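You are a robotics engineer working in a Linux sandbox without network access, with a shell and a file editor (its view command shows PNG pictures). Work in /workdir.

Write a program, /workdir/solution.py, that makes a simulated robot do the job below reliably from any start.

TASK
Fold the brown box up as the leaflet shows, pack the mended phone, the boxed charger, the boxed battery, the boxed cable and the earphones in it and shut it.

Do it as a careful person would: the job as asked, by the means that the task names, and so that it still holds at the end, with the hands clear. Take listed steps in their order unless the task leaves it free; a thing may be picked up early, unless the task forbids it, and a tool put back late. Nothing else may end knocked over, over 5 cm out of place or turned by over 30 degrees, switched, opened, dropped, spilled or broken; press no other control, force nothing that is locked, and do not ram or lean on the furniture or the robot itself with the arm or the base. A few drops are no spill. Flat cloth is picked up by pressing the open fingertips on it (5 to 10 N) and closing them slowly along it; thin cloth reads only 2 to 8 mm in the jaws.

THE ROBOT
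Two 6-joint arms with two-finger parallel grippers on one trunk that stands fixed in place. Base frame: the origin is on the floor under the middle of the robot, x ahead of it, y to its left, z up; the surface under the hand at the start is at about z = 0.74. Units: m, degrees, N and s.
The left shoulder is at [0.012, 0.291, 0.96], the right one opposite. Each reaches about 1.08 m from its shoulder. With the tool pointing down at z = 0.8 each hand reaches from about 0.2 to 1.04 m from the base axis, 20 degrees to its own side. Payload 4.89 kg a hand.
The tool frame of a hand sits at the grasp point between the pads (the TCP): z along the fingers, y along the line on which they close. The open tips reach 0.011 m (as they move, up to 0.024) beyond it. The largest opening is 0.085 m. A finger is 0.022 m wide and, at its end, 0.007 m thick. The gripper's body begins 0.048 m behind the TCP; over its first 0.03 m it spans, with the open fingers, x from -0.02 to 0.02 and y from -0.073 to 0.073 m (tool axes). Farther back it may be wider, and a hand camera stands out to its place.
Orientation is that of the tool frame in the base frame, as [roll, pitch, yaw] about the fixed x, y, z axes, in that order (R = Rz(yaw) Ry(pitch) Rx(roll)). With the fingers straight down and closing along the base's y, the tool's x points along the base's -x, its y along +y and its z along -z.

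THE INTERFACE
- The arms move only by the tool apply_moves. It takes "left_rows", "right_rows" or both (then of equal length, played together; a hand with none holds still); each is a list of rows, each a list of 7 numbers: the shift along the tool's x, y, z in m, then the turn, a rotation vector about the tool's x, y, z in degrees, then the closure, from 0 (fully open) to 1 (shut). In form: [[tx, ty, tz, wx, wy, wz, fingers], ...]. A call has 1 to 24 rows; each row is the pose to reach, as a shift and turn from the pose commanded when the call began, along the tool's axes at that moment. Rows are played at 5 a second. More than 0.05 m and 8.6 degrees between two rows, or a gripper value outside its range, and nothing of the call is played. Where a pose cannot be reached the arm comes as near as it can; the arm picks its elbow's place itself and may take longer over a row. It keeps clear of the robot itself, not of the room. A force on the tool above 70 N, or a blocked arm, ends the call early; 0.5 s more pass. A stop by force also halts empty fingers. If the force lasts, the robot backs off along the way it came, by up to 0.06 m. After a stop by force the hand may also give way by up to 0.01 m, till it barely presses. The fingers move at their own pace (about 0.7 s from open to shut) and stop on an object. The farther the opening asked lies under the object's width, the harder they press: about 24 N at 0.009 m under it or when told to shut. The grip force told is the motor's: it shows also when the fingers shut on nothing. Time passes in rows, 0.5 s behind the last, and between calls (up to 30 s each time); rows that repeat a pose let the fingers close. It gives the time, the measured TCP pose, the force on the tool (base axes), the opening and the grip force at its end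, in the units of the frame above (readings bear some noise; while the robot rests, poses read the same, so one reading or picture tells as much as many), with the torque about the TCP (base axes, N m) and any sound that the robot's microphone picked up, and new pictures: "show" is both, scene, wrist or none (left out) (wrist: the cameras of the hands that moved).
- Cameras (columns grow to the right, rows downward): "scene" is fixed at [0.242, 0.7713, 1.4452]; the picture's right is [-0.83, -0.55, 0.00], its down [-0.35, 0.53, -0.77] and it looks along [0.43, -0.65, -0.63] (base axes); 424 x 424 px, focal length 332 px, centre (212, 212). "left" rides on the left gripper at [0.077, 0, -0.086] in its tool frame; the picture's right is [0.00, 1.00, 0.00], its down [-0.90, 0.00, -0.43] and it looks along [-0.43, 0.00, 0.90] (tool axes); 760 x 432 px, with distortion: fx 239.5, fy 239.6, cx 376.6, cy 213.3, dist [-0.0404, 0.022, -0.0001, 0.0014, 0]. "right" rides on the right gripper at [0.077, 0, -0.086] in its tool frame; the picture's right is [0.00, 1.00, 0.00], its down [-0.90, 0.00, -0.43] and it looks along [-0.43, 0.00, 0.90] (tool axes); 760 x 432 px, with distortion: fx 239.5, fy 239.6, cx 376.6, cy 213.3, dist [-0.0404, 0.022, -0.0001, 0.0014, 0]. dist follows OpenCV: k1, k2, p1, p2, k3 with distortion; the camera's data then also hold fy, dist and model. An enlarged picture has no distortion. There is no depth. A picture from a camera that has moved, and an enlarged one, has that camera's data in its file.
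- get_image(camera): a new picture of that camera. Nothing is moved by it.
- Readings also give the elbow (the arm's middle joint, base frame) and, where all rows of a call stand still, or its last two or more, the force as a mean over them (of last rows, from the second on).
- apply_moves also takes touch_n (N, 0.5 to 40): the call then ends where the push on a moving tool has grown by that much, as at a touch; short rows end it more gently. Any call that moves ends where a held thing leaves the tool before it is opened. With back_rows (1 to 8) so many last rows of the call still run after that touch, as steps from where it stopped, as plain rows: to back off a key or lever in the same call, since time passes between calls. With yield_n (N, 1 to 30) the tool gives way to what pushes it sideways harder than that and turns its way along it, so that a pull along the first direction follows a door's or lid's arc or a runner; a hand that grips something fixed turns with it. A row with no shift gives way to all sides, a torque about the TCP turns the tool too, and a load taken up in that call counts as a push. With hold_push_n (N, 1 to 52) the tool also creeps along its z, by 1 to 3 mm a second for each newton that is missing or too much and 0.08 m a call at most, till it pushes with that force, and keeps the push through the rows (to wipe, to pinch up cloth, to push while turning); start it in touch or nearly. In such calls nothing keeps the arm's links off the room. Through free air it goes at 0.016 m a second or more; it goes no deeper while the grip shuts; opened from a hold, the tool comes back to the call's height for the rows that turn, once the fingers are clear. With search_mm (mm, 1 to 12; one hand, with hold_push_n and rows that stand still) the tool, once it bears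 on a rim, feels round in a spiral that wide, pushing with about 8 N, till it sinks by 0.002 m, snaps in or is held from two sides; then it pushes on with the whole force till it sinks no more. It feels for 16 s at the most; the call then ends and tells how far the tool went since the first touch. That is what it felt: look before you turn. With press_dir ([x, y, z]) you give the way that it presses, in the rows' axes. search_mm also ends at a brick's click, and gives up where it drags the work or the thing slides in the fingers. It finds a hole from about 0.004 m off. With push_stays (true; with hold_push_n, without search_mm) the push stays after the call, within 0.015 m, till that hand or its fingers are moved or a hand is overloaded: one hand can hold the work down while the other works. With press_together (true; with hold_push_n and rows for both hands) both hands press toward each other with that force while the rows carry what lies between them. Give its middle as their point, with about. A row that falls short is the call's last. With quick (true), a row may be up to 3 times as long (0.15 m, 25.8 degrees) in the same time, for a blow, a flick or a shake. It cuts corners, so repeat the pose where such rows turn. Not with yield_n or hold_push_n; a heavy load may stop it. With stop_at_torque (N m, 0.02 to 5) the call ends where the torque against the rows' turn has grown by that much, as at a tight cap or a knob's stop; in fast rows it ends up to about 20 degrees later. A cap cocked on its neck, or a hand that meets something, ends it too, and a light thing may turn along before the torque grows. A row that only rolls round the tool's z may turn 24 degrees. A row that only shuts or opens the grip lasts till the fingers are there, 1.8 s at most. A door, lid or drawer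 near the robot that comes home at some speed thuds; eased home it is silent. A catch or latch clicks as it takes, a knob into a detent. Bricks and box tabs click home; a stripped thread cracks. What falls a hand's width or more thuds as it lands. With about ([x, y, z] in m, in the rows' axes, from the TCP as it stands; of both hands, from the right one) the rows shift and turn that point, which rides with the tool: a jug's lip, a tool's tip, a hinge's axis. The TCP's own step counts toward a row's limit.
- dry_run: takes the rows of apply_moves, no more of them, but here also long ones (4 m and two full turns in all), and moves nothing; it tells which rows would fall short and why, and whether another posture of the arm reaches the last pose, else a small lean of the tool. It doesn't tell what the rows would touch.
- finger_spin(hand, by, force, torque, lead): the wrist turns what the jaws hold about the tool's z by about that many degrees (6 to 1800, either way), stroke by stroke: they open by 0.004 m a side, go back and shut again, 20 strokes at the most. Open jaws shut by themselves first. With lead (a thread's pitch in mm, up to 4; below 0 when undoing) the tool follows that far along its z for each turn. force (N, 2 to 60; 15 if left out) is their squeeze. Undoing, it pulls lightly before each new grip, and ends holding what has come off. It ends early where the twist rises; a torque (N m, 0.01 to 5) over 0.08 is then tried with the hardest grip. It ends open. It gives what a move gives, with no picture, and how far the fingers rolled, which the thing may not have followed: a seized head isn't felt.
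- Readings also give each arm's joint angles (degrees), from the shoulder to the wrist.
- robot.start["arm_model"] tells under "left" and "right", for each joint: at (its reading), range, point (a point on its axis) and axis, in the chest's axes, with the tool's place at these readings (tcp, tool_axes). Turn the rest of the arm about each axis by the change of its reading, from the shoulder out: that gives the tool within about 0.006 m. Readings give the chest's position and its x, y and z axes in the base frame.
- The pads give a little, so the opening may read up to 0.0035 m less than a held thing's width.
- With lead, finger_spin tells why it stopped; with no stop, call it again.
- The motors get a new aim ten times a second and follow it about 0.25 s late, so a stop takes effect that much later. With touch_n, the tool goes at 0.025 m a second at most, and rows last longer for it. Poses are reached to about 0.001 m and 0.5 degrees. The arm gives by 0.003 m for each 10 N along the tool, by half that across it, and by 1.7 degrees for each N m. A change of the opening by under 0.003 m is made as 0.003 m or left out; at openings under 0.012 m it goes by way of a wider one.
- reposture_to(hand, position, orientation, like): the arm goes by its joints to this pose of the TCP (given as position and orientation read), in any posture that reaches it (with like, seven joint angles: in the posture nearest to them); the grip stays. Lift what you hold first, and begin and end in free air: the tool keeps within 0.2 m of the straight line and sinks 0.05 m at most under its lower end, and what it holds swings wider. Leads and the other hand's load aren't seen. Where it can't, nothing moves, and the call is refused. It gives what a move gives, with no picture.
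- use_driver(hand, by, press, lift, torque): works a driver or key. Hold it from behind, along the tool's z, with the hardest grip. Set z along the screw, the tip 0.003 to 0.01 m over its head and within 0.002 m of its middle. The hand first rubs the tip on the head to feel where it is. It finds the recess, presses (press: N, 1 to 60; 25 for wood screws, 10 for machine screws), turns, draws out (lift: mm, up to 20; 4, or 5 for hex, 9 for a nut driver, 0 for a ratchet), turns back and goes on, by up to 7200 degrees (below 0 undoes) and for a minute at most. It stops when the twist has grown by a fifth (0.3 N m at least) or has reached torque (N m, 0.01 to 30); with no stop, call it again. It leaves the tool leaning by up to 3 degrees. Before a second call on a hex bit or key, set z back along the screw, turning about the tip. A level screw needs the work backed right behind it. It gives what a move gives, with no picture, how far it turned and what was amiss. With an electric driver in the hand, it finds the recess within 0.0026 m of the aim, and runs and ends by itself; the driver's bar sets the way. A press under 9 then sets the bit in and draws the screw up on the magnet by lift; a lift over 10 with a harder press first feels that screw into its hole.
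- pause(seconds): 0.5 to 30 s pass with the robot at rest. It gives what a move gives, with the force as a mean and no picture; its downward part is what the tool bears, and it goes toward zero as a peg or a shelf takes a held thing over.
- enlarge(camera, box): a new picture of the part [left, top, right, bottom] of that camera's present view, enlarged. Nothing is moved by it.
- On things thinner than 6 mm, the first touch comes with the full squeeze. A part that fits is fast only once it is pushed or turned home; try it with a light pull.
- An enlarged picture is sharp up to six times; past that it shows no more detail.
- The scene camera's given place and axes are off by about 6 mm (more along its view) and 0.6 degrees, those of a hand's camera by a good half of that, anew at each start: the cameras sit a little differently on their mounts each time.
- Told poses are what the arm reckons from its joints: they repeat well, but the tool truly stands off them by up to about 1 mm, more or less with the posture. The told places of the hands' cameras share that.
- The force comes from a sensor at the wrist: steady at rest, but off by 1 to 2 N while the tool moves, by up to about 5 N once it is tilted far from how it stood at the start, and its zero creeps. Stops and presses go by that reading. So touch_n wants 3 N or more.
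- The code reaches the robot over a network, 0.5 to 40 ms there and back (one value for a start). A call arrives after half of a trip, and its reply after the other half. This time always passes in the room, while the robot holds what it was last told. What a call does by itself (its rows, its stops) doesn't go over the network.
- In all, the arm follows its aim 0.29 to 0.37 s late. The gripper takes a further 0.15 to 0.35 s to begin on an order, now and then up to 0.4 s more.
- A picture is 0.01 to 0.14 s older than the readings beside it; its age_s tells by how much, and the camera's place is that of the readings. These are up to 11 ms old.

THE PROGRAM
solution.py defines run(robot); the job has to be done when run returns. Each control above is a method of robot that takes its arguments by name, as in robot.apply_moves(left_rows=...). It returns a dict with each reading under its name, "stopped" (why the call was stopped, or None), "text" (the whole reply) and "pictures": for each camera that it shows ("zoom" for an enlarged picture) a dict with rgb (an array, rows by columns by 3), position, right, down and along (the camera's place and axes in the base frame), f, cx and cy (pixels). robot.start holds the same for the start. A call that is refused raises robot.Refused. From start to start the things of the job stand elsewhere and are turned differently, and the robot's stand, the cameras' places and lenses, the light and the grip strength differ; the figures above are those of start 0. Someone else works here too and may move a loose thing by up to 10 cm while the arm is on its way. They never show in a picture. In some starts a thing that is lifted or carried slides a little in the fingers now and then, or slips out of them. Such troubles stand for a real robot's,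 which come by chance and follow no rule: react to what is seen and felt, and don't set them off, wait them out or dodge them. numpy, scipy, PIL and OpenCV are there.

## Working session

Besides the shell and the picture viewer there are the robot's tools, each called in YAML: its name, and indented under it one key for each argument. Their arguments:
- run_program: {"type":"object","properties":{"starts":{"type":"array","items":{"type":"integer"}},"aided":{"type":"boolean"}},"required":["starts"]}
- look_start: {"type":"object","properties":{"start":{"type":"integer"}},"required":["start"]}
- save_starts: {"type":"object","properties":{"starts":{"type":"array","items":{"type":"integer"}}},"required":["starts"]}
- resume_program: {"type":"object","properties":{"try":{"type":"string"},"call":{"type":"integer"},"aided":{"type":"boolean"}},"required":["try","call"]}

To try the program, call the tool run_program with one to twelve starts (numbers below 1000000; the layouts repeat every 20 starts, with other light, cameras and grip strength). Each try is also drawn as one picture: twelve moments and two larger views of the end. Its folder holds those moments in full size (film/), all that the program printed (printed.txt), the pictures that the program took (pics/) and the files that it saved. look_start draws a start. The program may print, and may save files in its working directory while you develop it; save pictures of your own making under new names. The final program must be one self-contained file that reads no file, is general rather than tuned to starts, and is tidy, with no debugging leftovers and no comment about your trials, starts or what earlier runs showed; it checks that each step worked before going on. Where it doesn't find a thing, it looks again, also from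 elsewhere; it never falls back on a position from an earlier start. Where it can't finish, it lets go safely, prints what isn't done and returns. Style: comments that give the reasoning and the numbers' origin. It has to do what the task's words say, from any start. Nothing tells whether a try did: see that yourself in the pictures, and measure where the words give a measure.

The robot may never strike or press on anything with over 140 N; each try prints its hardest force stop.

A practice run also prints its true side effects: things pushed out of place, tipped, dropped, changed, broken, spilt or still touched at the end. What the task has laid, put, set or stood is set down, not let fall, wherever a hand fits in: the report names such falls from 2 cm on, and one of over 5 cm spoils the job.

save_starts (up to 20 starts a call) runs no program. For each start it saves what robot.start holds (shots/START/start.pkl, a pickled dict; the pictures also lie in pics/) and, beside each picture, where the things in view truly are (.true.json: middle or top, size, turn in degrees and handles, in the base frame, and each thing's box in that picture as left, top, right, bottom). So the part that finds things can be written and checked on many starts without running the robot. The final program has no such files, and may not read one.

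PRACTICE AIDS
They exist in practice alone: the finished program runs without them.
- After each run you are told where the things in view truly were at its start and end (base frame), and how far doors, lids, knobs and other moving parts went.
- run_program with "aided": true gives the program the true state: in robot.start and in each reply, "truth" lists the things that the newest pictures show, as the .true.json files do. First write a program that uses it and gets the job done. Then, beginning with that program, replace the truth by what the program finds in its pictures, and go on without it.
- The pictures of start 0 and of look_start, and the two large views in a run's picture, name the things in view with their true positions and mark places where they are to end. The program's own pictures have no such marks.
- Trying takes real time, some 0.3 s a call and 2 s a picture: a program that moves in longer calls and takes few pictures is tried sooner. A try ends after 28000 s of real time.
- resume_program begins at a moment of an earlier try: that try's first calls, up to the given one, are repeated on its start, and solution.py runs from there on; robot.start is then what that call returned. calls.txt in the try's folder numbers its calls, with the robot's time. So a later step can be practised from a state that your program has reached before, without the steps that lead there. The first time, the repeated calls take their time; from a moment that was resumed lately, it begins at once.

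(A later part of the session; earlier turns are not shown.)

```bash
cd /workdir && cat src/i_plan.py
```

```text
# ---------------------------------------------------------------------------------------------- planning

Plan = namedtuple('Plan', 'score hand variant pin')   # pin: the other hand's spot and tool axes in the box's frame
Transfer = namedtuple('Transfer', 'score hand hold spare slot')
ENOUGH = 0.03   # gaps wider than this are all equally good, m

PIN_AXES = [(slope, lean(heading(way), slope) @ upright(heading(way + spin)))
            for slope in (25, 38, 50) for way in range(0, 360, 45) for spin in (90, -90, 0, 180)]

# The phone lies down the middle of the tray and a carton in each corner, either way round, with room for the
# fingers between them. Slots are (u, v, turn); things are carried 2 cm over the walls.
PHONE_SLOTS = [(4, 0, spin) for spin in (0, 180)]
CARTON_SLOTS = [(u, v, spin) for u in (-28, 38) for v in (-64, 64) for spin in (0, 90, 180, 270)]
CARRY = 0.066


def pinning(box, pin, z=CARD + 4):
    (u, v), R = pin
    return box.pose([u, v, z], R)


class Planner:
    """Chooses hands, tool attitudes, routes and places for the box that keep clear of everything."""

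    def __init__(self, arms, room):
        self.arms, self.room, self.pins = arms, room, {}

    def check(self, hand, poses, clutter=True):
        """The hulls, and each pose's margin to the arm's limits and the room; below zero is of no use."""
        balls, margin = self.arms[hand].hull(poses)
        return balls, np.minimum(margin, self.room.gap(balls, clutter))

    def follow(self, hand, poses, clutter=True):
        """The same for poses to be gone through without letting go: one margin for all."""
        balls, margin = self.check(hand, poses, clutter)
        rolls = self.arms[hand].roll(np.array([q.p for q in poses]), np.array([q.R for q in poses]))
        return balls, margin.min() if len(poses) < 2 or abs(np.diff(rolls)).max() < 170 else -1.0

    @staticmethod
    def standing(points, *boxes):
        """How far each point is from the rims of the panels that stand up."""
        rim = np.vstack([box.rim() for box in boxes])
        tree = cKDTree(np.vstack([rim[rim[:, 2] > TABLE + 0.012], [0, 0, -1]]))
        return np.minimum(tree.query(points, distance_upper_bound=0.15)[0], 0.15) - CARD / 2000

    def card_gap(self, balls, *boxes, part=slice(None)):
        return (self.standing(balls[..., part, :], *boxes) - Arm.RADII[part]).min(-1)

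    def pin_choices(self, step, box):
        """The pinning poses that clear the box's own walls, most upright first. They hold wherever the box is."""
        key = (step.name, tuple(round(box[name] / 20) for name in PANELS))
        if key not in self.pins:
            pins = [(slope, (spot, R)) for slope, R in PIN_AXES for spot in step.spots]
            balls = self.arms['left'].hull([pinning(box, pin) for _, pin in pins])[0]
            gap = self.card_gap(balls, box, box.but(step.result), part=Arm.HAND)
            self.pins[key] = [(slope, pin) for (slope, pin), fits in zip(pins, gap > 0.006) if fits]
        return self.pins[key]

    def plan(self, step, box, pinned=None, first=False):
        """The best way to make a step, or None. pinned is the hand and the pin that are in place already."""
        if not step.supported(box, self.room):
            return None
        if step.spots is None:
            return self.plan_both(step, box)
        options = []
        for hand, (rank, variant) in itertools.product(HANDS, enumerate(step.variants)):
            balls, margin = self.follow(hand, step.keys(box, variant))
            if margin > 0:
                options.append((min(margin, ENOUGH) - 0.001 * rank, hand, variant, balls))
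        options.sort(key=lambda option: -option[0])
        best, usable = None, {}
        for score, hand, variant, balls in options:
            other = OTHER[hand]
            if best and score + 0.008 * bool(pinned and pinned[0] == other) <= best.score:
                continue
            if other not in usable:
                choices = list(self.pin_choices(step, box))
                if pinned and pinned[0] == other and pinned[1][0] in step.spots:
                    choices.append((-5, pinned[1]))
                hulls, margins = self.check(other, [pinning(box, pin) for _, pin in choices])
                above = self.check(other, [pinning(box, pin, 75) for _, pin in choices])[1]
                fits = np.flatnonzero(np.minimum(margins, above) > 0)
                usable[other] = [choices[k] for k in fits], hulls[fits], np.minimum(margins, above)[fits]
            choices, hulls, margins = usable[other]
            if not choices:
                continue
            apart = np.full(len(choices), np.inf)
            for radius in np.unique(Arm.RADII.round(2)):
                alike = Arm.RADII.round(2) == radius
                near = cKDTree(balls[:, alike].reshape(-1, 3)).query(hulls[:, 6:], distance_upper_bound=0.16)[0]
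                apart = np.minimum(apart, (near - Arm.RADII[6:]).min(1) - Arm.RADII[alike].max())
            margins = np.minimum(margins, apart - 0.004)
            scores = np.minimum(margins, score) - 0.00025 * (np.array([slope for slope, _ in choices]) - 25)
            k = np.argmax(np.where(margins > 0, scores + 0.01 * np.minimum(margins, 0.06), -1))
            if margins[k] > 0 and (best is None or scores[k] > best.score):
                best = Plan(scores[k], hand, variant, choices[k][1])
                if first and best.score > 0.008:
                    break
        return best

    def plan_both(self, step, box):
        best = None
        for rank, variant in enumerate(step.variants):
            keys = step.keys(box, variant)
            (left, one), (right, two) = (self.follow(hand, [key[hand] for key in keys]) for hand in HANDS)
            margin = min(one, two, gaps(left, Arm.RADII, right, Arm.RADII).min(), ENOUGH)
            if margin > 0 and (best is None or margin - 0.001 * rank > best.score):
                best = Plan(margin - 0.001 * rank, None, variant, None)
        return best

    def route(self, hand, a, b, others, box, load=None):
        """Poses from a to b that keep clear of the room, the other arm and the box, or None.

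        load: points of a held thing, in the tool's frame. It is taken round the lid rather than high over it.
        """
        arm = self.arms[hand]

        def margins(poses):
            balls, margin = self.check(hand, poses)
            found = [margin, gaps(balls, Arm.RADII, others, Arm.RADII), self.card_gap(balls, box)]
            if load is not None:
                found.append(self.standing(np.array([q.p + load @ q.R.T for q in poses]), box).min(1))
            return np.min(found, 0)

        needed = min(0.012, *(margins([a, b]) - 0.004))
        ways = [(vias, height) for vias in ([], [self.rest(hand, box)])
                for height in (0, TABLE + 0.14, TABLE + 0.2, TABLE + 0.27)]
        if load is not None:
            line = arm.line(a, b)
            half = line[len(line) // 2]
            ways[1:1] = [([half._replace(p=half.p + far * heading(way))], 0)
                         for far in (0.05, 0.1, 0.16) for way in range(0, 360, 45)]
        for vias, height in ways:
            stops = [a] + [raised(q, height - q.p[2]) if q.p[2] < height else q for q in [a, *vias, b]] + [b]
            path = [pose._replace(w=b.w) for one, two in zip(stops, stops[1:]) if one is not two
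                    for pose in arm.line(one, two)]
            if margins(path).min() >= needed:
                return path
        return None

    def transfer(self, thing, things, box, waiting, held=None):
        """The best hand, hold and slot for packing a thing, or None.

        things: all the others; waiting: each arm's hull at rest; held: the hand and hold, if it is picked up already.
        """
        slots = [slot for slot in (PHONE_SLOTS if thing.size[0] > 100 else CARTON_SLOTS)
                 if all(other.distance(thing.put(box, slot).sole()).min() > 0.004 for other in things)]

        def margins(hand, poses):
            """For coming straight down to each pose. The gaps round the fingers are small, and count threefold."""
            balls, margin = self.check(hand, [raised(pose, up) for pose in poses for up in (0, 0.013, 0.026, 0.04, CARRY)],
                                       clutter=False)
            near = [(other.distance(balls[:, Arm.HAND]) - Arm.RADII[Arm.HAND]).min(1) for other in things]
            margin = np.min([margin, gaps(balls, Arm.RADII, waiting[OTHER[hand]], Arm.RADII),
                             3 * np.min([self.card_gap(balls, box), *near], 0) - 0.004], 0)
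            return np.minimum(margin.reshape(len(poses), -1).min(1), 0.02)

        holds = [(across, flip, slope, clear) for across in (1, 0) if thing.size[across] < 60 for flip in (1, -1)
                 for slope in (0, 12, -12, 24, -24, 34, -34, 44, -44) for clear in (4, thing.size[2] - 10)]
        best = None
        for hand, hold in [held] if held else itertools.product(HANDS, holds):
            start = thing.gripped(hold, 0)
            taking, spare = max(zip(margins(hand, [start._replace(w=start.w + spare) for spare in (20, 12)]), (20, 12)),
                                key=lambda entry: entry[0] + 0.0005 * entry[1])
            if held:
                taking = 0.02
            if taking <= 0 or not slots:
                continue
            ends = [thing.put(box, slot).gripped(hold, 8) for slot in slots]
            for slot, end, placing in zip(slots, ends, margins(hand, ends)):
                twist = abs(self.arms[hand].roll(*end[:2]) - self.arms[hand].roll(*start[:2]))
                score = (min(taking, placing) + 0.2 * (taking + placing) + 0.0005 * (spare - 20 - hold[3])
                         - 0.0002 * abs(hold[2]) + 0.004 * hold[0] - twist / 60000)
                if placing > 0 and (best is None or score > best.score):
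                    best = Transfer(score, hand, hold, spare, slot); self.dbg = (taking, placing)
        return best

    def rest(self, hand, box):
        """Where a hand waits: high, drawn in and away from the box."""
        arm = self.arms[hand]
        poses = [Pose(arm.base + 0.4 * heading(way) + Z * 0.08, upright(heading(way + 90)), OPEN)
                 for way in range(-40, 41, 10)]
        away = np.array([np.linalg.norm((q.p - box.world([40, 0, 0]))[:2]) for q in poses])
        return poses[np.argmax(np.minimum(away, 0.4) + 10 * np.minimum(self.check(hand, poses)[1], ENOUGH)
                               - 0.002 * abs(np.arange(-4, 5) - 2 * arm.inward))]

    def viewpoints(self, hand, others, box, eye, target, points, roll, leeway, taken=()):
        """Camera poses near eye that look at the target: first those that show most points, at about that roll,
        and that lie 0.1 m or more from the places already taken.
        """
        arm = self.arms[hand]
        home = unit((arm.base - eye) * [1, 1, 0])
        asides = [home * k for k in (0, 0.06, 0.13, 0.22, 0.32)] + [np.cross(Z, home) * k for k in (-0.07, 0.07)]
        options = [(aside, aimed(eye + aside, target, heading(way))) for aside in asides for way in range(0, 360, 30)]
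        balls, margins = self.check(hand, [pose for _, pose in options])
        margins = np.min([margins, gaps(balls, Arm.RADII, others, Arm.RADII), self.card_gap(balls, box)], 0)
        scored = []
        for (aside, pose), margin in zip(options, margins):
            if margin > 0.012:
                lens = pose.p + pose.R @ CAMERA
                rays = unit(points - lens)
                x, y, z = (rays @ pose.R @ CAMERA_AXES).T
                # The picture's limits and the open fingers in it, as slopes off the camera's axis.
                shown = (abs(x) < 1.4 * z) & (y > -0.83 * z) & (y < np.where(abs(x) < 0.3 * z, 0.55, 0.12) * z)
                ahead = rays @ (others - lens).T
                beside = np.sum((others - lens) ** 2, 1) - ahead ** 2
                shown &= ~((beside < Arm.RADII ** 2) & (ahead > 0)).any(1)
                cost = 1.5 * np.linalg.norm(aside) + abs(arm.roll(pose.p, pose.R) - roll) / leeway
                cost += sum(10 * max(0, 0.1 - np.linalg.norm(lens - place)) for place in taken)
                scored.append((shown.mean() - cost, pose))
        return [pose for _, pose in sorted(scored, key=lambda entry: -entry[0])]

    def pressing(self, step, box):
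        """The hand and the tool's axes, in the box's frame, for pressing the lid home."""
        options = [(hand, R, min(self.follow(hand, [step.press(box, R, lid) for lid in (45, 90)])[1], ENOUGH)
                    - slope / 3000) for hand in HANDS for slope, R in [(0, upright(X)), (0, upright(Y))] + PIN_AXES[:32]
                   if R[0, 2] >= -0.01]
        return max(options, key=lambda option: option[2])[:2]

    def workable(self, step, box, quick=False):
        """Whether a step can be made with 8 mm to spare; the quick test leaves the pinning hand out."""
        if quick and step.spots is not None:
            return step.supported(box, self.room) and any(
                self.follow(hand, step.keys(box, variant))[1] > 0.01 for hand in HANDS for variant in step.variants)
        plan = self.plan(step, box, first=True)
        return plan is not None and plan.score > 0.008

    def all_workable(self, box, steps, order=None):
        """The same for steps made one after the other. What fails moves to the front of order, for the next test."""
        states = list(itertools.accumulate((step.result for step in steps), Box.but, initial=box))
        order = order or list(range(len(steps)))
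        for quick in (True, False):
            for k in order:
                if not self.workable(steps[k], states[k], quick):
                    order.insert(0, order.pop(order.index(k)))
                    return False
        return True

    def relocation(self, box, steps, reach):
        """The nearest place at which all these steps can be made, and how to get the box there; or None.

        By an upright side the box can be turned as well. A flat blank follows dragging fingertips, but not round.
        """
        by_side = max(box['left side'], box['right side']) > 75
        middle = box.world([68, 0, 0])
        shifts = np.arange(-0.24, 0.241, 0.02)
        tries = sorted((np.hypot(dx, dy) + abs(spin) * 0.002, dx, dy, spin)
                       for dx in shifts for dy in shifts for spin in (range(-120, 121, 10) if by_side else [0]))
        order = list(range(len(steps)))
        for _, dx, dy, spin in itertools.takewhile(lambda entry: entry[0] <= reach, tries[1:]):
            x, y, _ = centre = middle + [dx, dy, 0] - 0.068 * heading(box['yaw'] + spin)
            goal = box.but({'x': x, 'y': y, 'yaw': box['yaw'] + spin})
            if self.room.depth(centre) > 0.11 and self.room.box_gap(goal) > 0.015 \
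                    and self.all_workable(goal, steps, order):
                found = self.slide(box, goal, by_side)
                if found:
                    return goal, *found, by_side
        return None

    def slide(self, box, goal, by_side):
        """A hand and its poses to slide the box to the goal, or None."""
        floor = min(0.008, self.room.box_gap(box) - 0.004)

        def between(a, b):
            start, end = a.world([68, 0, 0]), b.world([68, 0, 0])
            count = 2 + int(np.linalg.norm(end - start) / 0.015 + abs(b['yaw'] - a['yaw']) / 4)
            for k in np.linspace(0, 1, count)[1:]:
                yaw = a['yaw'] + k * (b['yaw'] - a['yaw'])
                x, y, _ = start + k * (end - start) - 0.068 * heading(yaw)
                yield a.but({'x': x, 'y': y, 'yaw': yaw})

        if by_side:
            holds = [(slope, ([0, side * 111.5, 22], lean(X, slope) @ upright(flip * Y), 0.0))
                     for side in (1, -1) for flip in (1, -1) for slope in (0, 25, -25) if box[named(side, 'side')] > 75]
        else:
            holds = [(0, ([68, 0, CARD], upright(jaws), OPEN)) for jaws in (X, -X, Y, -Y)]
        half = box.but({key: (box[key] + goal[key]) / 2 for key in ('x', 'y', 'yaw')})
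        detours = [half.but({'x': half['x'] + far * h[0], 'y': half['y'] + far * h[1]})
                   for far in (0.05, 0.1) for h in map(heading, range(0, 360, 45))]
        for stops in [[box, goal]] + [[box, via, goal] for via in detours]:
            way = [box] + [place for a, b in zip(stops, stops[1:]) for place in between(a, b)]
            if min(map(self.room.box_gap, way)) < floor:
                continue
            best = None
            for hand, (slope, hold) in itertools.product(HANDS, holds):
                poses = [place.pose(*hold) for place in way]
                margin = self.follow(hand, [raised(poses[0], 0.06), *poses, raised(poses[-1], 0.06)])[1]
                score = min(margin, ENOUGH) - abs(slope) / 3000
                if margin > 0.003 and (best is None or score > best[0]):
                    best = (score, hand, poses)
            if best:
                return best[1:]
        return None
```

```bash
cd /workdir && cat src/k_job.py
```

```text
# ---------------------------------------------------------------------------------------------- the job

class Job:
    """Looks, plans, acts and checks, step by step."""

    def __init__(self, robot):
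        self.rig = Rig(robot)
        self.planner = Planner(self.rig.arms, Bench())
        self.box = Box.flat(0.6, 0, 0)   # only the middle of the first search
        self.pinned = None               # the hand that pins the box down, and how
        self.seen_by = None              # the hand whose camera has seen the box since it was pinned
        self.things = {}                 # where each thing was last seen

    # ---- getting about

    def way(self, hand, goal, load=None):
        return self.planner.route(hand, self.rig.at[hand], goal, self.rig.balls(OTHER[hand]), self.box, load)

    def travel(self, hand, goal, load=None):
        path = self.way(hand, goal, load)
        if path is None:
            raise Failed(f'there is no free way for the {hand} hand')
        self.rig.move(hand, *path, rest=1)

    def park(self, hand):
        if self.pinned and self.pinned[0] == hand:
            self.rise(hand)
        rest = self.planner.rest(hand, self.box)
        if np.linalg.norm(rest.p - self.rig.at[hand].p) > 0.08:
            self.travel(hand, rest)

    def rise(self, hand):
        """Let go of whatever card the hand has and go straight up until the fingertips are over the walls."""
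        rig = self.rig
        if self.pinned and self.pinned[0] == hand:
            self.pinned = None
        elif 0.5 < rig.width(hand) < 20 and rig.at[hand].w < rig.width(hand):
            rig.grip(hand, 32)
        low = TABLE + 0.105 - rig.at[hand].p[2]
        if low > 0:
            rig.play({hand: [raised(rig.at[hand], low)]}, 0.015, rest=1)

    def look(self, hand, eye, target, points, roll=None, views=()):
        """A picture of the points from near eye, but not from where the given views were taken."""
        rig = self.rig
        rolling = (rig.arms[hand].roll(*rig.at[hand][:2]), 1500) if roll is None else (roll, 150)
        for pose in self.planner.viewpoints(hand, rig.balls(OTHER[hand]), self.box, eye, target, points, *rolling,
                                            [view.place[0] for view in views])[:12]:
            path = self.way(hand, pose)
            if path and not rig.play({hand: path}, rest=1):
                return rig.view(hand)
        raise Failed(f'the {hand} hand finds no place to look from')

    # ---- the first look round

    def find_blank(self):
        """Search the start pictures for the blank, then new ones from wherever the hands can look."""
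        rig = self.rig
        views = [rig.view(camera, picture) for camera, picture in rig.robot.start['pictures'].items()]
        for hand, way in ((None, 0), ('left', 30), ('right', -30), ('left', -10), ('right', 10)):
            if hand:
                target = rig.arms[hand].base * [1, 1, 0] + 0.6 * heading(way) + Z * TABLE
                views += [self.look(hand, target - 0.25 * heading(way) + 0.4 * Z, target, target[None])]
                self.park(hand)
                views += [rig.view('scene')]
            guesses = search_box(views, self.box, 0.6, range(0, 360, 5))
            box, _ = max((fit_box(views, guess) for guess in guesses), key=lambda fit: fit[1])
            box, share = fit_box(views, box, calibrate=True)
            if share > 0.6:
                self.box = box
                return views
        raise Failed('the flat box was not found')

    def locate(self, views, box, creases=()):
        """The box fitted to the views; if it is not where it was, it is searched for in a hand's breadth round it."""
        fits = [fit_box(views, box, creases)]
        if fits[0][1] < 0.7:
            fits += [fit_box(views, guess, creases)
                     for guess in search_box(views, box, 0.16, box['yaw'] + np.arange(-45, 46, 5))]
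        return max(fits, key=lambda fit: fit[1])

    def calibrate(self, hand):
        """Find the error of a hand camera's mount: turned about, it shifts the blank the other way."""
        for _ in range(3):
            middle, rim = self.box.world([50, 0, 0]), self.box.rim()
            home = unit((self.rig.arms[hand].base - middle) * [1, 1, 0])
            views = [self.look(hand, middle + back * home + height * Z, middle, rim, roll)
                     for back, height, roll in ((0.16, 0.33, 0), (0.03, 0.29, 110), (0.03, 0.29, -110))]
            self.box = self.locate(views[-1:], self.box)[0]
            for _ in range(2):
                self.box = fit_box(views, self.box, calibrate=True)[0]
            # Had the blank been moved between the pictures, each would put it somewhere else.
            singles = [fit_box([view], self.box) for view in views]
            if all(share > 0.6 and moved(box, self.box) < 0.002 for box, share in singles):
                return views
            self.rig.mounts[hand] = np.zeros(6)
        raise Failed(f'the pictures of the {hand} camera do not agree')

    def look_beyond(self, hand, bearing):
        """Two pictures 4 cm apart of what stands behind or beside the blank; shut fingers hide less of it."""
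        middle = self.box.world([50, 0, 0])
        home = unit((self.rig.arms[hand].base - middle) * [1, 1, 0])
        eye, back = middle + 0.18 * home + 0.33 * Z, turn(Z, bearing) @ home
        pair = []
        for shift in np.outer((-0.02, 0.02), np.cross(Z, back)):
            self.travel(hand, aimed(eye + shift, eye + shift - 0.38 * back - 0.33 * Z, back)._replace(w=0.0))
            self.rig.wait(1)
            pair.append(self.rig.view(hand))
        return pair

    def survey(self):
        """Find the blank, set the hand cameras right on it, and map what the arms have to keep clear of."""
        views = self.find_blank()
        pairs = [self.look_beyond('left', bearing) for bearing in (0, 45)]
        views += [pair[0] for pair in pairs] + self.calibrate('left')
        self.park('left')
        self.planner.room = Room(views, pairs, self.box)
        views += self.calibrate('right')
        mat = self.planner.room.mat
        views += [self.look('right', (mat.mean(0) + self.box.world([0, 0, 0])) / 2 + 0.36 * Z, mat.mean(0), mat)]
        self.park('right')
        self.planner.room = Room(views + [self.rig.view('scene')], pairs, self.box)


    # ---- folding

    def inspect(self, hand, step, before=None):
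        """Look where the box lies. After a try at the step, with the box as it was before, read its creases too.

        One silhouette fits a panel at more than one angle, so the creases take two viewpoints.
        """
        creases = step.creases if before else []
        wanted = np.isin(RIM_PANEL, [list(PANELS).index(name) for name in step.creases])
        points = np.vstack([self.box.rim()[::4], self.box.rim()[wanted], self.box.but(step.result).rim()[wanted]])
        for up in (0, 70, 150):
            views, box = [], self.box
            for aside in ([-60, -40], [60, 40]) if before else ([-up, 0],):
                views.append(self.look(hand, box.world(np.add(step.eye, [*aside, up])), box.world(step.focus),
                                       points, views=views))
            box, share = self.locate(views, box, creases)
            if before:
                starts = [{name: state[name] for name in creases}
                          for state in (self.box, before, step.result, *step.mishaps)]
                box, share = self.locate(views, read_creases(views, box.but(starts[0]), creases, starts), creases)
            if share > 0.6:
                self.box = box
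                return
        raise Failed('the box is not to be seen')

    def pin(self, hand, pin):
        """Press a fingertip on the box. 30 N holds it against the edge preloads, which are up to 16 N."""
        rig = self.rig
        self.travel(hand, pinning(self.box, pin, 75))
        rig.touch(hand, pinning(self.box, pin, 14), 5, 0.005) or rig.touch(hand, pinning(self.box, pin, -3))
        if rig.measured(hand).p[2] > pinning(self.box, pin, 14).p[2]:
            raise Failed('the finger that was to hold the box came down on something else')
        rig.push(hand, -Z, 30, 12)
        self.pinned = hand, pin

    def attempt(self, step, plan):
        """One try at a step: pin the box, have the working hand look for itself, and go."""
        hand, other = plan.hand, OTHER[plan.hand]
        if not (self.pinned and self.pinned[0] == other and self.pinned[1] is plan.pin):
            self.park(hand)
            if self.pinned:
                self.rise(other)
            self.pin(other, plan.pin)
            self.seen_by = None
        if self.seen_by != hand:
            before = self.box
            self.inspect(hand, step)
            if moved(before, self.box) > 0.008:
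                raise Failed('the box has been moved')
        self.travel(hand, step.keys(self.box, plan.variant)[0])
        step.do(self, hand, plan.variant)

    def make(self, stage, later):
        """Make the steps of a stage, the one with most room first, each until a picture shows it done."""
        todo, tries = list(stage), 0
        while todo:
            plans = [(self.planner.plan(step, self.box, self.pinned), step) for step in todo]
            plan, step = max(plans, key=lambda entry: entry[0].score if entry[0] else -1)
            tries += 1
            if tries > 5:
                raise Failed(f'the {step.name} would not fold')
            if plan is None or (plan.score < 0.004 and tries == 1):
                self.relocate(todo, later)
                continue
            before = self.box
            try:
                self.attempt(step, plan)
            except Failed as trouble:
                print(f'{step.name}: {trouble}')
                for hand in HANDS:
                    self.rise(hand)
                self.park(OTHER[plan.hand])
            self.inspect(plan.hand, step, before)
            self.seen_by = plan.hand
            if step.done(self.box):
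                todo.remove(step)
                tries = 0

    def relocate(self, steps, later):
        """Slide the box to where there is room for these steps, and if possible for the later ones too."""
        rig = self.rig
        for hand in HANDS:
            self.park(hand)
        found = self.planner.relocation(self.box, steps + later, 0.12) or self.planner.relocation(self.box, steps, 0.5)
        if found is None:
            return
        hand, poses, by_side = found[1:]
        self.travel(hand, raised(poses[0], 0.06)._replace(w=40.0 if by_side else OPEN))
        if by_side:
            if rig.touch(hand, poses[0]._replace(w=40.0), 5, 0.005):
                self.rise(hand)
            else:
                rig.grip(hand, 0)
                rig.play({hand: poses[1:]}, 0.008, rest=2)
                self.box = found[0]
                rig.grip(hand, 40)
        else:
            rig.touch(hand, raised(poses[0], -0.008), 4, 0.004)
            start = rig.at[hand]
            rig.play({hand: [start]}, rest=5, hold_push_n=12)
            start = rig.at[hand]
            rig.play({hand: [pose._replace(p=pose.p + Z * (start.p - pose.p)[2]) for pose in poses[1:]]},
                     0.005, rest=3, hold_push_n=12)
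            self.box = found[0]
        self.rise(hand)
        self.inspect(hand, steps[0])
        self.seen_by = hand

    def fold(self):
        stages, shut = leaflet(), Shut()
        for index, stage in enumerate(stages):
            self.make(stage, [step for steps in stages[index + 1:] for step in steps] + [shut])
        # Where both hands can shut the box, either can also pack it; and it is best moved while it is empty.
        if not self.planner.workable(shut, self.box):
            self.relocate([shut], [])
        for hand in HANDS:
            self.park(hand)

    # ---- packing

    def spot(self, view, near, reach, names):
        """Note where these things lie if the view shows them near a point; returns the names of those that it does."""
        finder = Finder(view, self.box, self.planner.room)
        found = {name: finder.find(name, near, reach) for name in names}
        self.things.update({name: thing for name, thing in found.items() if thing})
        return [name for name in names if found[name]]

    def overlook(self, target, reach, height):
        """A picture of the bench round a point, by the hand that is nearer or else by the other."""
        ring = np.array([target + reach * heading(way) for way in range(0, 360, 30)] + [target])
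        for hand in sorted(HANDS, key=lambda hand: np.linalg.norm(self.rig.arms[hand].base - target)):
            try:
                self.park(OTHER[hand])
                return self.look(hand, target + Z * height, target, ring)
            except Failed as trouble:
                print(trouble)
        return self.rig.view('scene')

    def search(self, name):
        """Look for a thing, and note the others on the way: where it was, on the mat, in the tray, and all round."""
        mat, tray = self.planner.room.mat.mean(0), self.box.world([0, 0, 0])
        places = [self.things[name].foot] if name in self.things else []
        places += [mat, tray, (mat + tray) / 2] + [mat + 0.16 * heading(way) for way in (45, 225, 135, 315)]
        for place, height in zip(places, itertools.cycle((0.27, 0.32))):
            view = self.overlook(place, 0.13, height)
            box, share = self.locate([view], self.box) if np.linalg.norm(place - tray) < 0.1 else (None, 0)
            if share > 0.6:
                self.box = box
            if name in self.spot(view, place, 0.24, KINDS):
                return
        raise Failed(f'the {name} was not found')

    def plan_transfer(self, name, held=None):
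        waiting = {hand: self.rig.arms[hand].hull([self.planner.rest(hand, self.box)])[0][0] for hand in HANDS}
        others = [thing for thing in self.things.values() if thing.name != name]
        plan = self.planner.transfer(self.things[name], others, self.box, waiting, held)
        if plan is None:
            raise Failed('no hand has room for it')
        return plan

    def holds(self, name, plan):
        """The pads give, so a held thing reads up to 3.5 mm narrow; a carton gives a little more."""
        return -7 < self.rig.width(plan.hand) - self.things[name].size[plan.hold[0]] < 3

    def pick(self, name, plan):
        """Take a last look from just over the thing, since it may have been moved, then grip it and lift it."""
        rig, hand, seen = self.rig, plan.hand, self.things[name]
        self.park(OTHER[hand])
        self.travel(hand, raised(seen.gripped(plan.hold, plan.spare), CARRY))
        if not self.spot(rig.view(hand), seen.foot, 0.04, [name]):
            raise Failed('it is no longer where it was')
        thing = self.things[name]
        if np.linalg.norm(thing.corners() - seen.corners(), axis=1).max() > 0.015:
            raise Failed('it lies differently from how it was seen')
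        pose = thing.gripped(plan.hold, plan.spare)
        rig.move(hand, raised(pose, 0.045), step=0.015)
        if rig.touch(hand, raised(pose, 0.006), 4, 0.004) or rig.touch(hand, pose, 4) and rig.measured(hand).p[2] > pose.p[2] + 0.005:
            raise Failed('the fingers came down on something')
        # Cartons get the least squeeze that the jaws have; the phone is heavier and can take more.
        rig.grip(hand, thing.size[plan.hold[0]] - (9 if thing.size[0] > 100 else 5))
        if not self.holds(name, plan):
            raise Failed('the fingers did not close on it as they should')
        rig.move(hand, raised(rig.at[hand], 0.015), step=0.004, rest=2)
        rig.move(hand, raised(pose, CARRY)._replace(w=rig.at[hand].w), step=0.012)
        if not self.holds(name, plan):
            raise Failed('it slipped out')

    def set_down(self, hand, pose, allowed):
        """Lower the held thing until it touches, and let go if that is within allowed (m) over the pose."""
        rig = self.rig
        closed = pose._replace(w=rig.at[hand].w)
        touched = rig.touch(hand, raised(closed, 0.009), 3, 0.004) or rig.touch(hand, raised(closed, -0.009), 3)
        high = rig.measured(hand).p[2] - pose.p[2]
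        if touched and high < allowed:
            rig.grip(hand, pose.w)
        rig.move(hand, raised(rig.at[hand], CARRY - high), step=0.012, rest=1)
        return touched and high < allowed

    def place(self, name, plan):
        rig, hand, thing = self.rig, plan.hand, self.things[name]
        grip = thing.gripped(plan.hold, 0)
        load = (thing.sole() - grip.p) @ grip.R
        for allowed in (0.008, 0.008, 0.016, 0.016):
            self.travel(hand, raised(thing.put(self.box, plan.slot).gripped(plan.hold, 0), CARRY)._replace(w=rig.at[hand].w), load)
            if not self.holds(name, plan):
                raise Failed('it slipped out')
            # The box is loose as well, so the hand looks at it once more before it goes in.
            box, share = self.locate([rig.view(hand), rig.view('scene')], self.box)
            if share > 0.6 and moved(box, self.box) > 0.004:
                self.box = box
                plan = self.plan_transfer(name, (hand, plan.hold))
                continue
            goal = thing.put(self.box, plan.slot)
            if self.set_down(hand, goal.gripped(plan.hold, 8), allowed):
                self.things[name] = goal
                return goal
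        raise Failed('it would not go down into the tray')

    def put_back(self, name, plan):
        """After a failure: set the thing down where it came from if it is still held, and open the hand."""
        rig, hand = self.rig, plan.hand
        home = self.things[name].gripped(plan.hold, plan.spare)
        if self.holds(name, plan) and rig.at[hand].w < rig.width(hand):
            self.rise(hand)
            self.travel(hand, raised(home, CARRY)._replace(w=rig.at[hand].w))
            self.set_down(hand, home, CARRY)
        if rig.at[hand].p[2] < TABLE + 0.06:
            rig.grip(hand, min(max(rig.width(hand) + 8, rig.at[hand].w), OPEN))
        self.rise(hand)

    def bring(self, name):
        """Pack one thing. Whatever goes wrong, it is looked for again and taken from where it then lies."""
        for attempt in range(7):
            if attempt or name not in self.things:
                self.search(name)
            plan = None
            try:
                plan = self.plan_transfer(name)
                self.pick(name, plan)
                goal = self.place(name, plan)
                if self.spot(self.rig.view(plan.hand), goal.foot, 0.03, [name]) and self.things[name].packed(self.box):
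                    return
                self.search(name)
                if self.things[name].packed(self.box):
                    return
            except Failed as trouble:
                print(f'{name}: {trouble}')
                if plan:
                    self.put_back(name, plan)
        raise Failed(f'the {name} could not be packed')

    def unpacked(self):
        """The things that two pictures of the tray do not show lying well inside it."""
        tray, names = self.box.world([0, 0, 0]), list(KINDS)
        for aside in ([-30, 0, 0], [-50, 50, 0]):
            view = self.overlook(self.box.world(aside), 0.13, 0.3)
            box, share = self.locate([view], self.box)
            if share > 0.6:
                self.box = box
            seen = self.spot(view, tray, 0.14, names)
            names = [name for name in names if name not in seen or not self.things[name].packed(self.box)]
            if not names:
                break
        return names

    def pack(self):
        names = list(KINDS)
        for _ in range(3):
            for name in names:
                self.bring(name)
            names = self.unpacked()
            if not names:
                return
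        raise Failed('not in the box: ' + ', '.join(names))

    # ---- shutting

    def shut(self):
        rig, step = self.rig, Shut()
        for _ in range(5):
            before = self.box
            if self.box['lid'] < 55:
                plan = self.planner.plan(step, self.box)
                if plan is None:
                    self.relocate([step], [])
                    continue
                try:
                    for hand, pose in step.keys(self.box, plan.variant)[0].items():
                        self.travel(hand, pose)
                    step.carry(self, plan.variant)
                    self.box = self.box.but(step.mishaps[0])
                except Failed as trouble:
                    print(f'lid: {trouble}')
                for hand in HANDS:
                    self.park(hand)
            else:
                hand, R = self.planner.pressing(step, self.box)
                first = self.box['lid'] - 14
                self.travel(hand, step.press(self.box, R, first))
                rig.play({hand: [step.press(self.box, R, lid) for lid in np.linspace(first, 91.5, 12)[1:]]},
                         rest=2, touch_n=15)
                rig.wait(7)
                self.rise(hand)
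                self.box = self.box.but(step.result)
            hand = self.planner.pressing(step, self.box)[0]
            self.inspect(hand, step, before)
            self.park(hand)
            if step.done(self.box):
                return
        raise Failed('the lid does not stay shut')
```

```bash
cd /workdir && cat dev/t24.py dev/x5.py dev/hook.py dev/res.py dev/r2.py dev/mk.sh dev/ed.py; ls runs | tail -5; nproc
```

```text
exec(open('/workdir/dev/core.py').read())
lay=sys.argv[1]
if lay=='A':
    PHONE_SLOTS=[(48,v,s) for v in (-44,44) for s in (90,270)]; CARTON_SLOTS=[(u,v,s) for u,v in ((-14,-65),(-14,0),(-14,65),(48,42),(48,-42)) for s in (90,270)]
for s in map(int,sys.argv[2:]):
    room,_,arms=rough(s); box=Box(pickle.load(open(f'dev/cache/box{s}.pkl','rb'))); T=truth(s)
    if not all(n in T for n in KINDS): print(s,'missing',[n for n in KINDS if n not in T])
    P=Planner(arms,room); things={n:Thing(n,np.array([*T[n]['centre'][:2],MAT_TOP]),T[n]['yaw']) for n in KINDS if n in T}
    waiting={h:arms[h].hull([P.rest(h,box)])[0][0] for h in HANDS}; out=[]; t0=time.time()
    for n in things:
        th=things[n]; p=P.transfer(th,[t for t in things.values() if t.name!=n],box,waiting)
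        if p is None: out.append('NONE'); continue
        g=th.gripped(p.hold,0); goal=th.put(box,p.slot); path=P.route(p.hand,raised(g,CARRY),raised(goal.gripped(p.hold,0),CARRY),waiting[OTHER[p.hand]],box,(th.sole()-g.p)@g.R)
        out.append(f"{p.hand[0]}{'LW'[p.hold[0]]}{p.hold[2]}/{p.hold[3]} {P.dbg[0]*1000:.0f},{P.dbg[1]*1000:.0f} "+('NOWAY' if not path else f"h{(max(q.p[2] for q in path)-g.p[2])*1000:.0f}")); things[n]=goal
    print(f'{s:2d}',' '.join(f'{o:20s}' for o in out),f'{time.time()-t0:.0f}s',flush=True)
def run(robot):
    job=restore(robot,BLOB,CALL)
    try:
        job.pack(); 
        for h in HANDS: job.park(h)
        print('shut',mark(job))
    except Failed as e: print('FAILED',e)
    finally: save()
# ---- dev hook
import pickle, time as _t
LOG=[]; T={}
def true_box():
    b=T['brown box']; C=np.array(b['centre'][:2]); A=[];B=[]
    for n,t in T.items():
        k={'left side':(0,111.5),'right side':(0,-111.5),'front wall':(-81.5,0),'back wall':(81.5,0)}.get(n[10:])
        if k and 'pivot' in t and t['stamp']==b['stamp']: A.append(k); B.append(t['pivot'][:2])
    A=np.array(A+[(0,0)])/1000; B=np.array(B+[C]); a=A-A.mean(0); c=B-B.mean(0)
    th=np.degrees(np.arctan2((a[:,0]*c[:,1]-a[:,1]*c[:,0]).sum(),(a*c).sum())) if len(A)>2 else b['yaw']+90
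    C=B.mean(0)-turn(Z,th)[:2,:2]@A.mean(0); box=Box.flat(C[0],C[1],th)
    for n,t in T.items():
        k=n[10:].replace('lid wing','wing').replace('lid flap','flap')
        if 'now' in t and k in PANELS: box[k]=t['now']
    return box
_note,_view=Rig.note,Rig.view
CALLS=[0]; STATES={}
def note(self,reply):
    CALLS[0]+=reply is not self.robot.start
    if reply.get('pictures'):
        for t in reply.get('truth') or []: T[t['name']]=dict(t,stamp=len(LOG))
    if reply.get('stopped') and 'as was asked' not in reply['stopped']: print('   stop',reply['t'],reply['stopped'][:70])
    for l in reply.get('text','').splitlines():
        if 'short' in l and 'stopped' not in l: print('   TEXT',l[:200])
    if reply.get('heard'): print('   heard',reply['t'],reply['heard'])
    return _note(self,reply)
def view(self,camera,picture=None):
    if picture is None: picture=self.note(self.robot.get_image(camera=camera))['pictures'][camera]
    elif not T: note(self,self.robot.start)
    p=dict(picture); p['rgb']=cv2.imencode('.png',np.ascontiguousarray(p['rgb']))[1].tobytes()
    import traceback
    LOG.append(dict(camera=camera,picture=p,at={h:tuple(a) for h,a in self.at.items()},truth=dict(T),t=self.readings['t'],mounts={k:v.copy() for k,v in self.mounts.items()},
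        box=dict(JOB[0].box),by=[f.name for f in traceback.extract_stack()[-6:-1]]))
    return _view(self,camera,picture)
Rig.note,Rig.view=note,view
JOB=[]; _init=Job.__init__
def init(self,robot): _init(self,robot); JOB.append(self)
Job.__init__=init
def short(n): return ''.join(w[0] for w in n.split())
def report(job,tag,keys=()):
    s=f"{job.rig.readings['t']:.0f} {tag}"
    if 'brown box' in T:
        tb=true_box(); b=job.box
        s+=f" err={np.round(tb.local(b.world([0,0,0]))[:2],1).tolist()},{wrap(b['yaw']-tb['yaw']):.1f} "+' '.join(f"{short(k)}={b[k]:.0f}/{tb[k]:.0f}" for k in PANELS if k in keys or abs(b[k]-tb[k])>6)
    else: s+=' '+' '.join(f"{short(k)}={job.box[k]:.0f}" for k in keys)
    print(s)
def mark(job):
    r=job.rig
    STATES[CALLS[0]]=dict(box=dict(job.box),mounts={k:v.copy() for k,v in r.mounts.items()},at={h:tuple(a) for h,a in r.at.items()},adrift=set(r.adrift),pinned=job.pinned,seen_by=job.seen_by,T=dict(T),
        arms={h:dict(a.__dict__) for h,a in r.arms.items()},things=getattr(job,'things',None) and {k:tuple(v) for k,v in job.things.items()})
    return f'#{CALLS[0]}'
def save():
    pickle.dump(LOG,open('log.pkl','wb')); R=JOB[0].planner.room
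    if isinstance(R,Room): pickle.dump((STATES,dict(front=R.front,wall=R.wall,mat=R.mat,free=R.free<0,tall=R.tall.data.astype('f4'),grid=R.grid.__dict__)),open('state.pkl','wb'))
def restore(robot,blob,call):
    import zlib,base64
    s,r=pickle.loads(zlib.decompress(base64.b85decode(blob))); CALLS[0]=call
    robot.start.setdefault('arm_model',{h:{'point':[[0,0,0]]} for h in HANDS}); robot.start.setdefault('chest position',[0,0,0])
    job=Job(robot); rig=job.rig; T.update(s['T'])
    for h in HANDS: rig.arms[h].__dict__.update(s['arms'][h]); rig.at[h]=Pose(*s['at'][h])
    rig.mounts.update(s['mounts']); rig.adrift=s['adrift']; job.box=Box(s['box']); job.pinned=s['pinned']; job.seen_by=s['seen_by']
    if s['things']: job.things={k:Thing(*v) for k,v in s['things'].items()}
    R=job.planner.room=Room.__new__(Room); R.front,R.wall,R.mat=r['front'],r['wall'],r['mat']; R.tall=cKDTree(r['tall']); R.grid=Grid([0,0],1,1); R.grid.__dict__.update(r['grid'])
    c=r['free']; R.free=(ndimage.distance_transform_edt(~c)-ndimage.distance_transform_edt(c))*R.grid.cell
    return job
_inspect,_attempt,_reloc,_survey=Job.inspect,Job.attempt,Job.relocate,Job.survey
def inspect(self,hand,step,before=None):
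    _inspect(self,hand,step,before)
    if before or VERBOSE: report(self,f"  {'after' if before else 'before'} {hand[0]}",step.creases if before else ())
def attempt(self,step,plan):
    print(f"{self.rig.readings['t']:.0f} {mark(self)} {step.name} by {plan.hand} score {plan.score*1000:.0f} pin {plan.pin[0]} {np.degrees(np.arccos(-plan.pin[1][2,2])):.0f}"); _attempt(self,step,plan)
def relocate(self,steps,later):
    b=self.box; t=_t.process_time(); _reloc(self,steps,later); report(self,f"relocated {np.round(1000*(self.box.world([68,0,0])-b.world([68,0,0])))[:2]} {self.box['yaw']-b['yaw']:.0f} cpu {_t.process_time()-t:.0f}")
def survey(self):
    _survey(self); R=self.planner.room; report(self,f"survey front {R.front[0][:2].round(2)} {R.front[1]:.3f} wall {R.wall[1]:.3f} tall {R.tall.n}")
Job.inspect,Job.attempt,Job.relocate,Job.survey=inspect,attempt,relocate,survey
VERBOSE=0
_pick,_place,_spot=Job.pick,Job.place,Job.spot
def pick(self,name,plan):
    print(f"{self.rig.readings['t']:.0f} {mark(self)} {name} {plan.hand} {plan.hold} {plan.spare} {plan.slot} score {plan.score*1000:.0f}"); _pick(self,name,plan)
    print(f"   w {self.rig.width(plan.hand):.1f} g {self.rig.readings[plan.hand+'_grip_force']:.0f}")
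def spot(self,view,near,reach,names):
    seen=_spot(self,view,near,reach,names)
    print('   spot',' '.join(f"{n.split()[-1][:3]}:"+('-' if n not in seen else f"{1000*np.linalg.norm(self.things[n].foot[:2]-T[n]['centre'][:2]):.0f}/{wrap(self.things[n].yaw-T[n]['yaw']):.0f}" if n in T else 'y') for n in names)); return seen
Job.pick,Job.spot=pick,spot
def resume(robot,cams=('scene','left','right')):
    job=Job(robot)
    for c in cams: job.rig.view(c)
    for t in T.values(): t['stamp']=0
    job.box=true_box(); return job
def say(job,hand,tag,keys=(),pic=True):
    rig=job.rig
    if pic: rig.view(hand)
    tb=true_box(); m=rig.measured(hand); tip=job.box.local(m.p+m.R[:,2]*tip_length(m.w)/1000)
    print(tag,'tip',tip.round(1),'F',(rig.force(hand)@job.box.axes).round(1),f'w{rig.width(hand):.1f}',' '.join(f'{short(k)}={tb[k]:.1f}' for k in keys))
def padsay(job,h,out,K):
    rig=job.rig; box=job.box
    def s(tag):
        rig.view(h); tb=true_box(); m=rig.measured(h); sg=np.sign(m.R[:,1]@(box.axes@out))
        tip=box.local(m.p+m.R@[0,sg*m.w/2000,tip_length(m.w)/1000])
        print(tag,'pad',tip.round(1),'F',(rig.force(h)@box.axes).round(1),f'w{rig.width(h):.1f} g{rig.readings[h+"_grip_force"]:.0f}',' '.join(f'{short(k)}={tb[k]:.1f}' for k in K),'box',box.local(tb.world([0,0,0]))[:2].round(1),f"{tb['yaw']-box['yaw']:.1f}")
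    return s
# usage: res.py RUN CALL runfile  -> builds solution.py that restores the job's state of that moment
import sys,pickle,zlib,base64,subprocess
run,call,f=sys.argv[1],int(sys.argv[2]),sys.argv[3]
import glob
S,r=pickle.load(open(glob.glob(f'/workdir/runs/{run}*/state.pkl')[0],'rb'))
if call not in S: sys.exit(f'no such mark {list(S)}')
blob=base64.b85encode(zlib.compress(pickle.dumps((S[call],r)),9))
open('/workdir/dev/_blob.py','w').write(f'BLOB={blob!r}\nCALL={call}\n')
subprocess.run(['/workdir/dev/mk.sh','dev/_blob.py',f])
def run(robot):
    job=Job(robot)
    try:
        job.survey(); job.fold(); print('folded',mark(job))
        m=job.planner.room.mat.mean(0)
        for h,roll,H in (('right',0,0.25),('left',90,0.25)):
            try: job.look(h,m+Z*H,m,job.planner.room.mat,roll); job.park(h)
            except Failed as e: print(e)
        print('shut',mark(job)); job.shut()
    except Failed as e: print('FAILED',e)
    finally: save()
#!/bin/sh
cd /workdir; cat src/[a-y]_*.py dev/hook.py "$@" > solution.py; python3 -m py_compile solution.py
def sub(f,a,b):
    s=open(f).read()
    if s.count(a)!=1: print('!! SUB',f,repr(a[:70]),s.count(a)); return
    open(f,'w').write(s.replace(a,b))
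def between(f,a,b,new):
    s=open(f).read(); i=s.find(a); j=len(s) if b is None else s.find(b,i)
    if i<0 or j<0: print('!! BETWEEN',f,repr(a[:70]),i,j); return
    open(f,'w').write(s[:i]+new+s[j:])
A,B,C,D,E,F,G,H,I,J,K=['/workdir/src/'+n+'.py' for n in 'a_head b_arm c_card d_view e_room f_things g_rig h_steps i_plan j_x k_job'.split()]
058_start0
059_start0
060_start0
061_start0
062_start0
2
```

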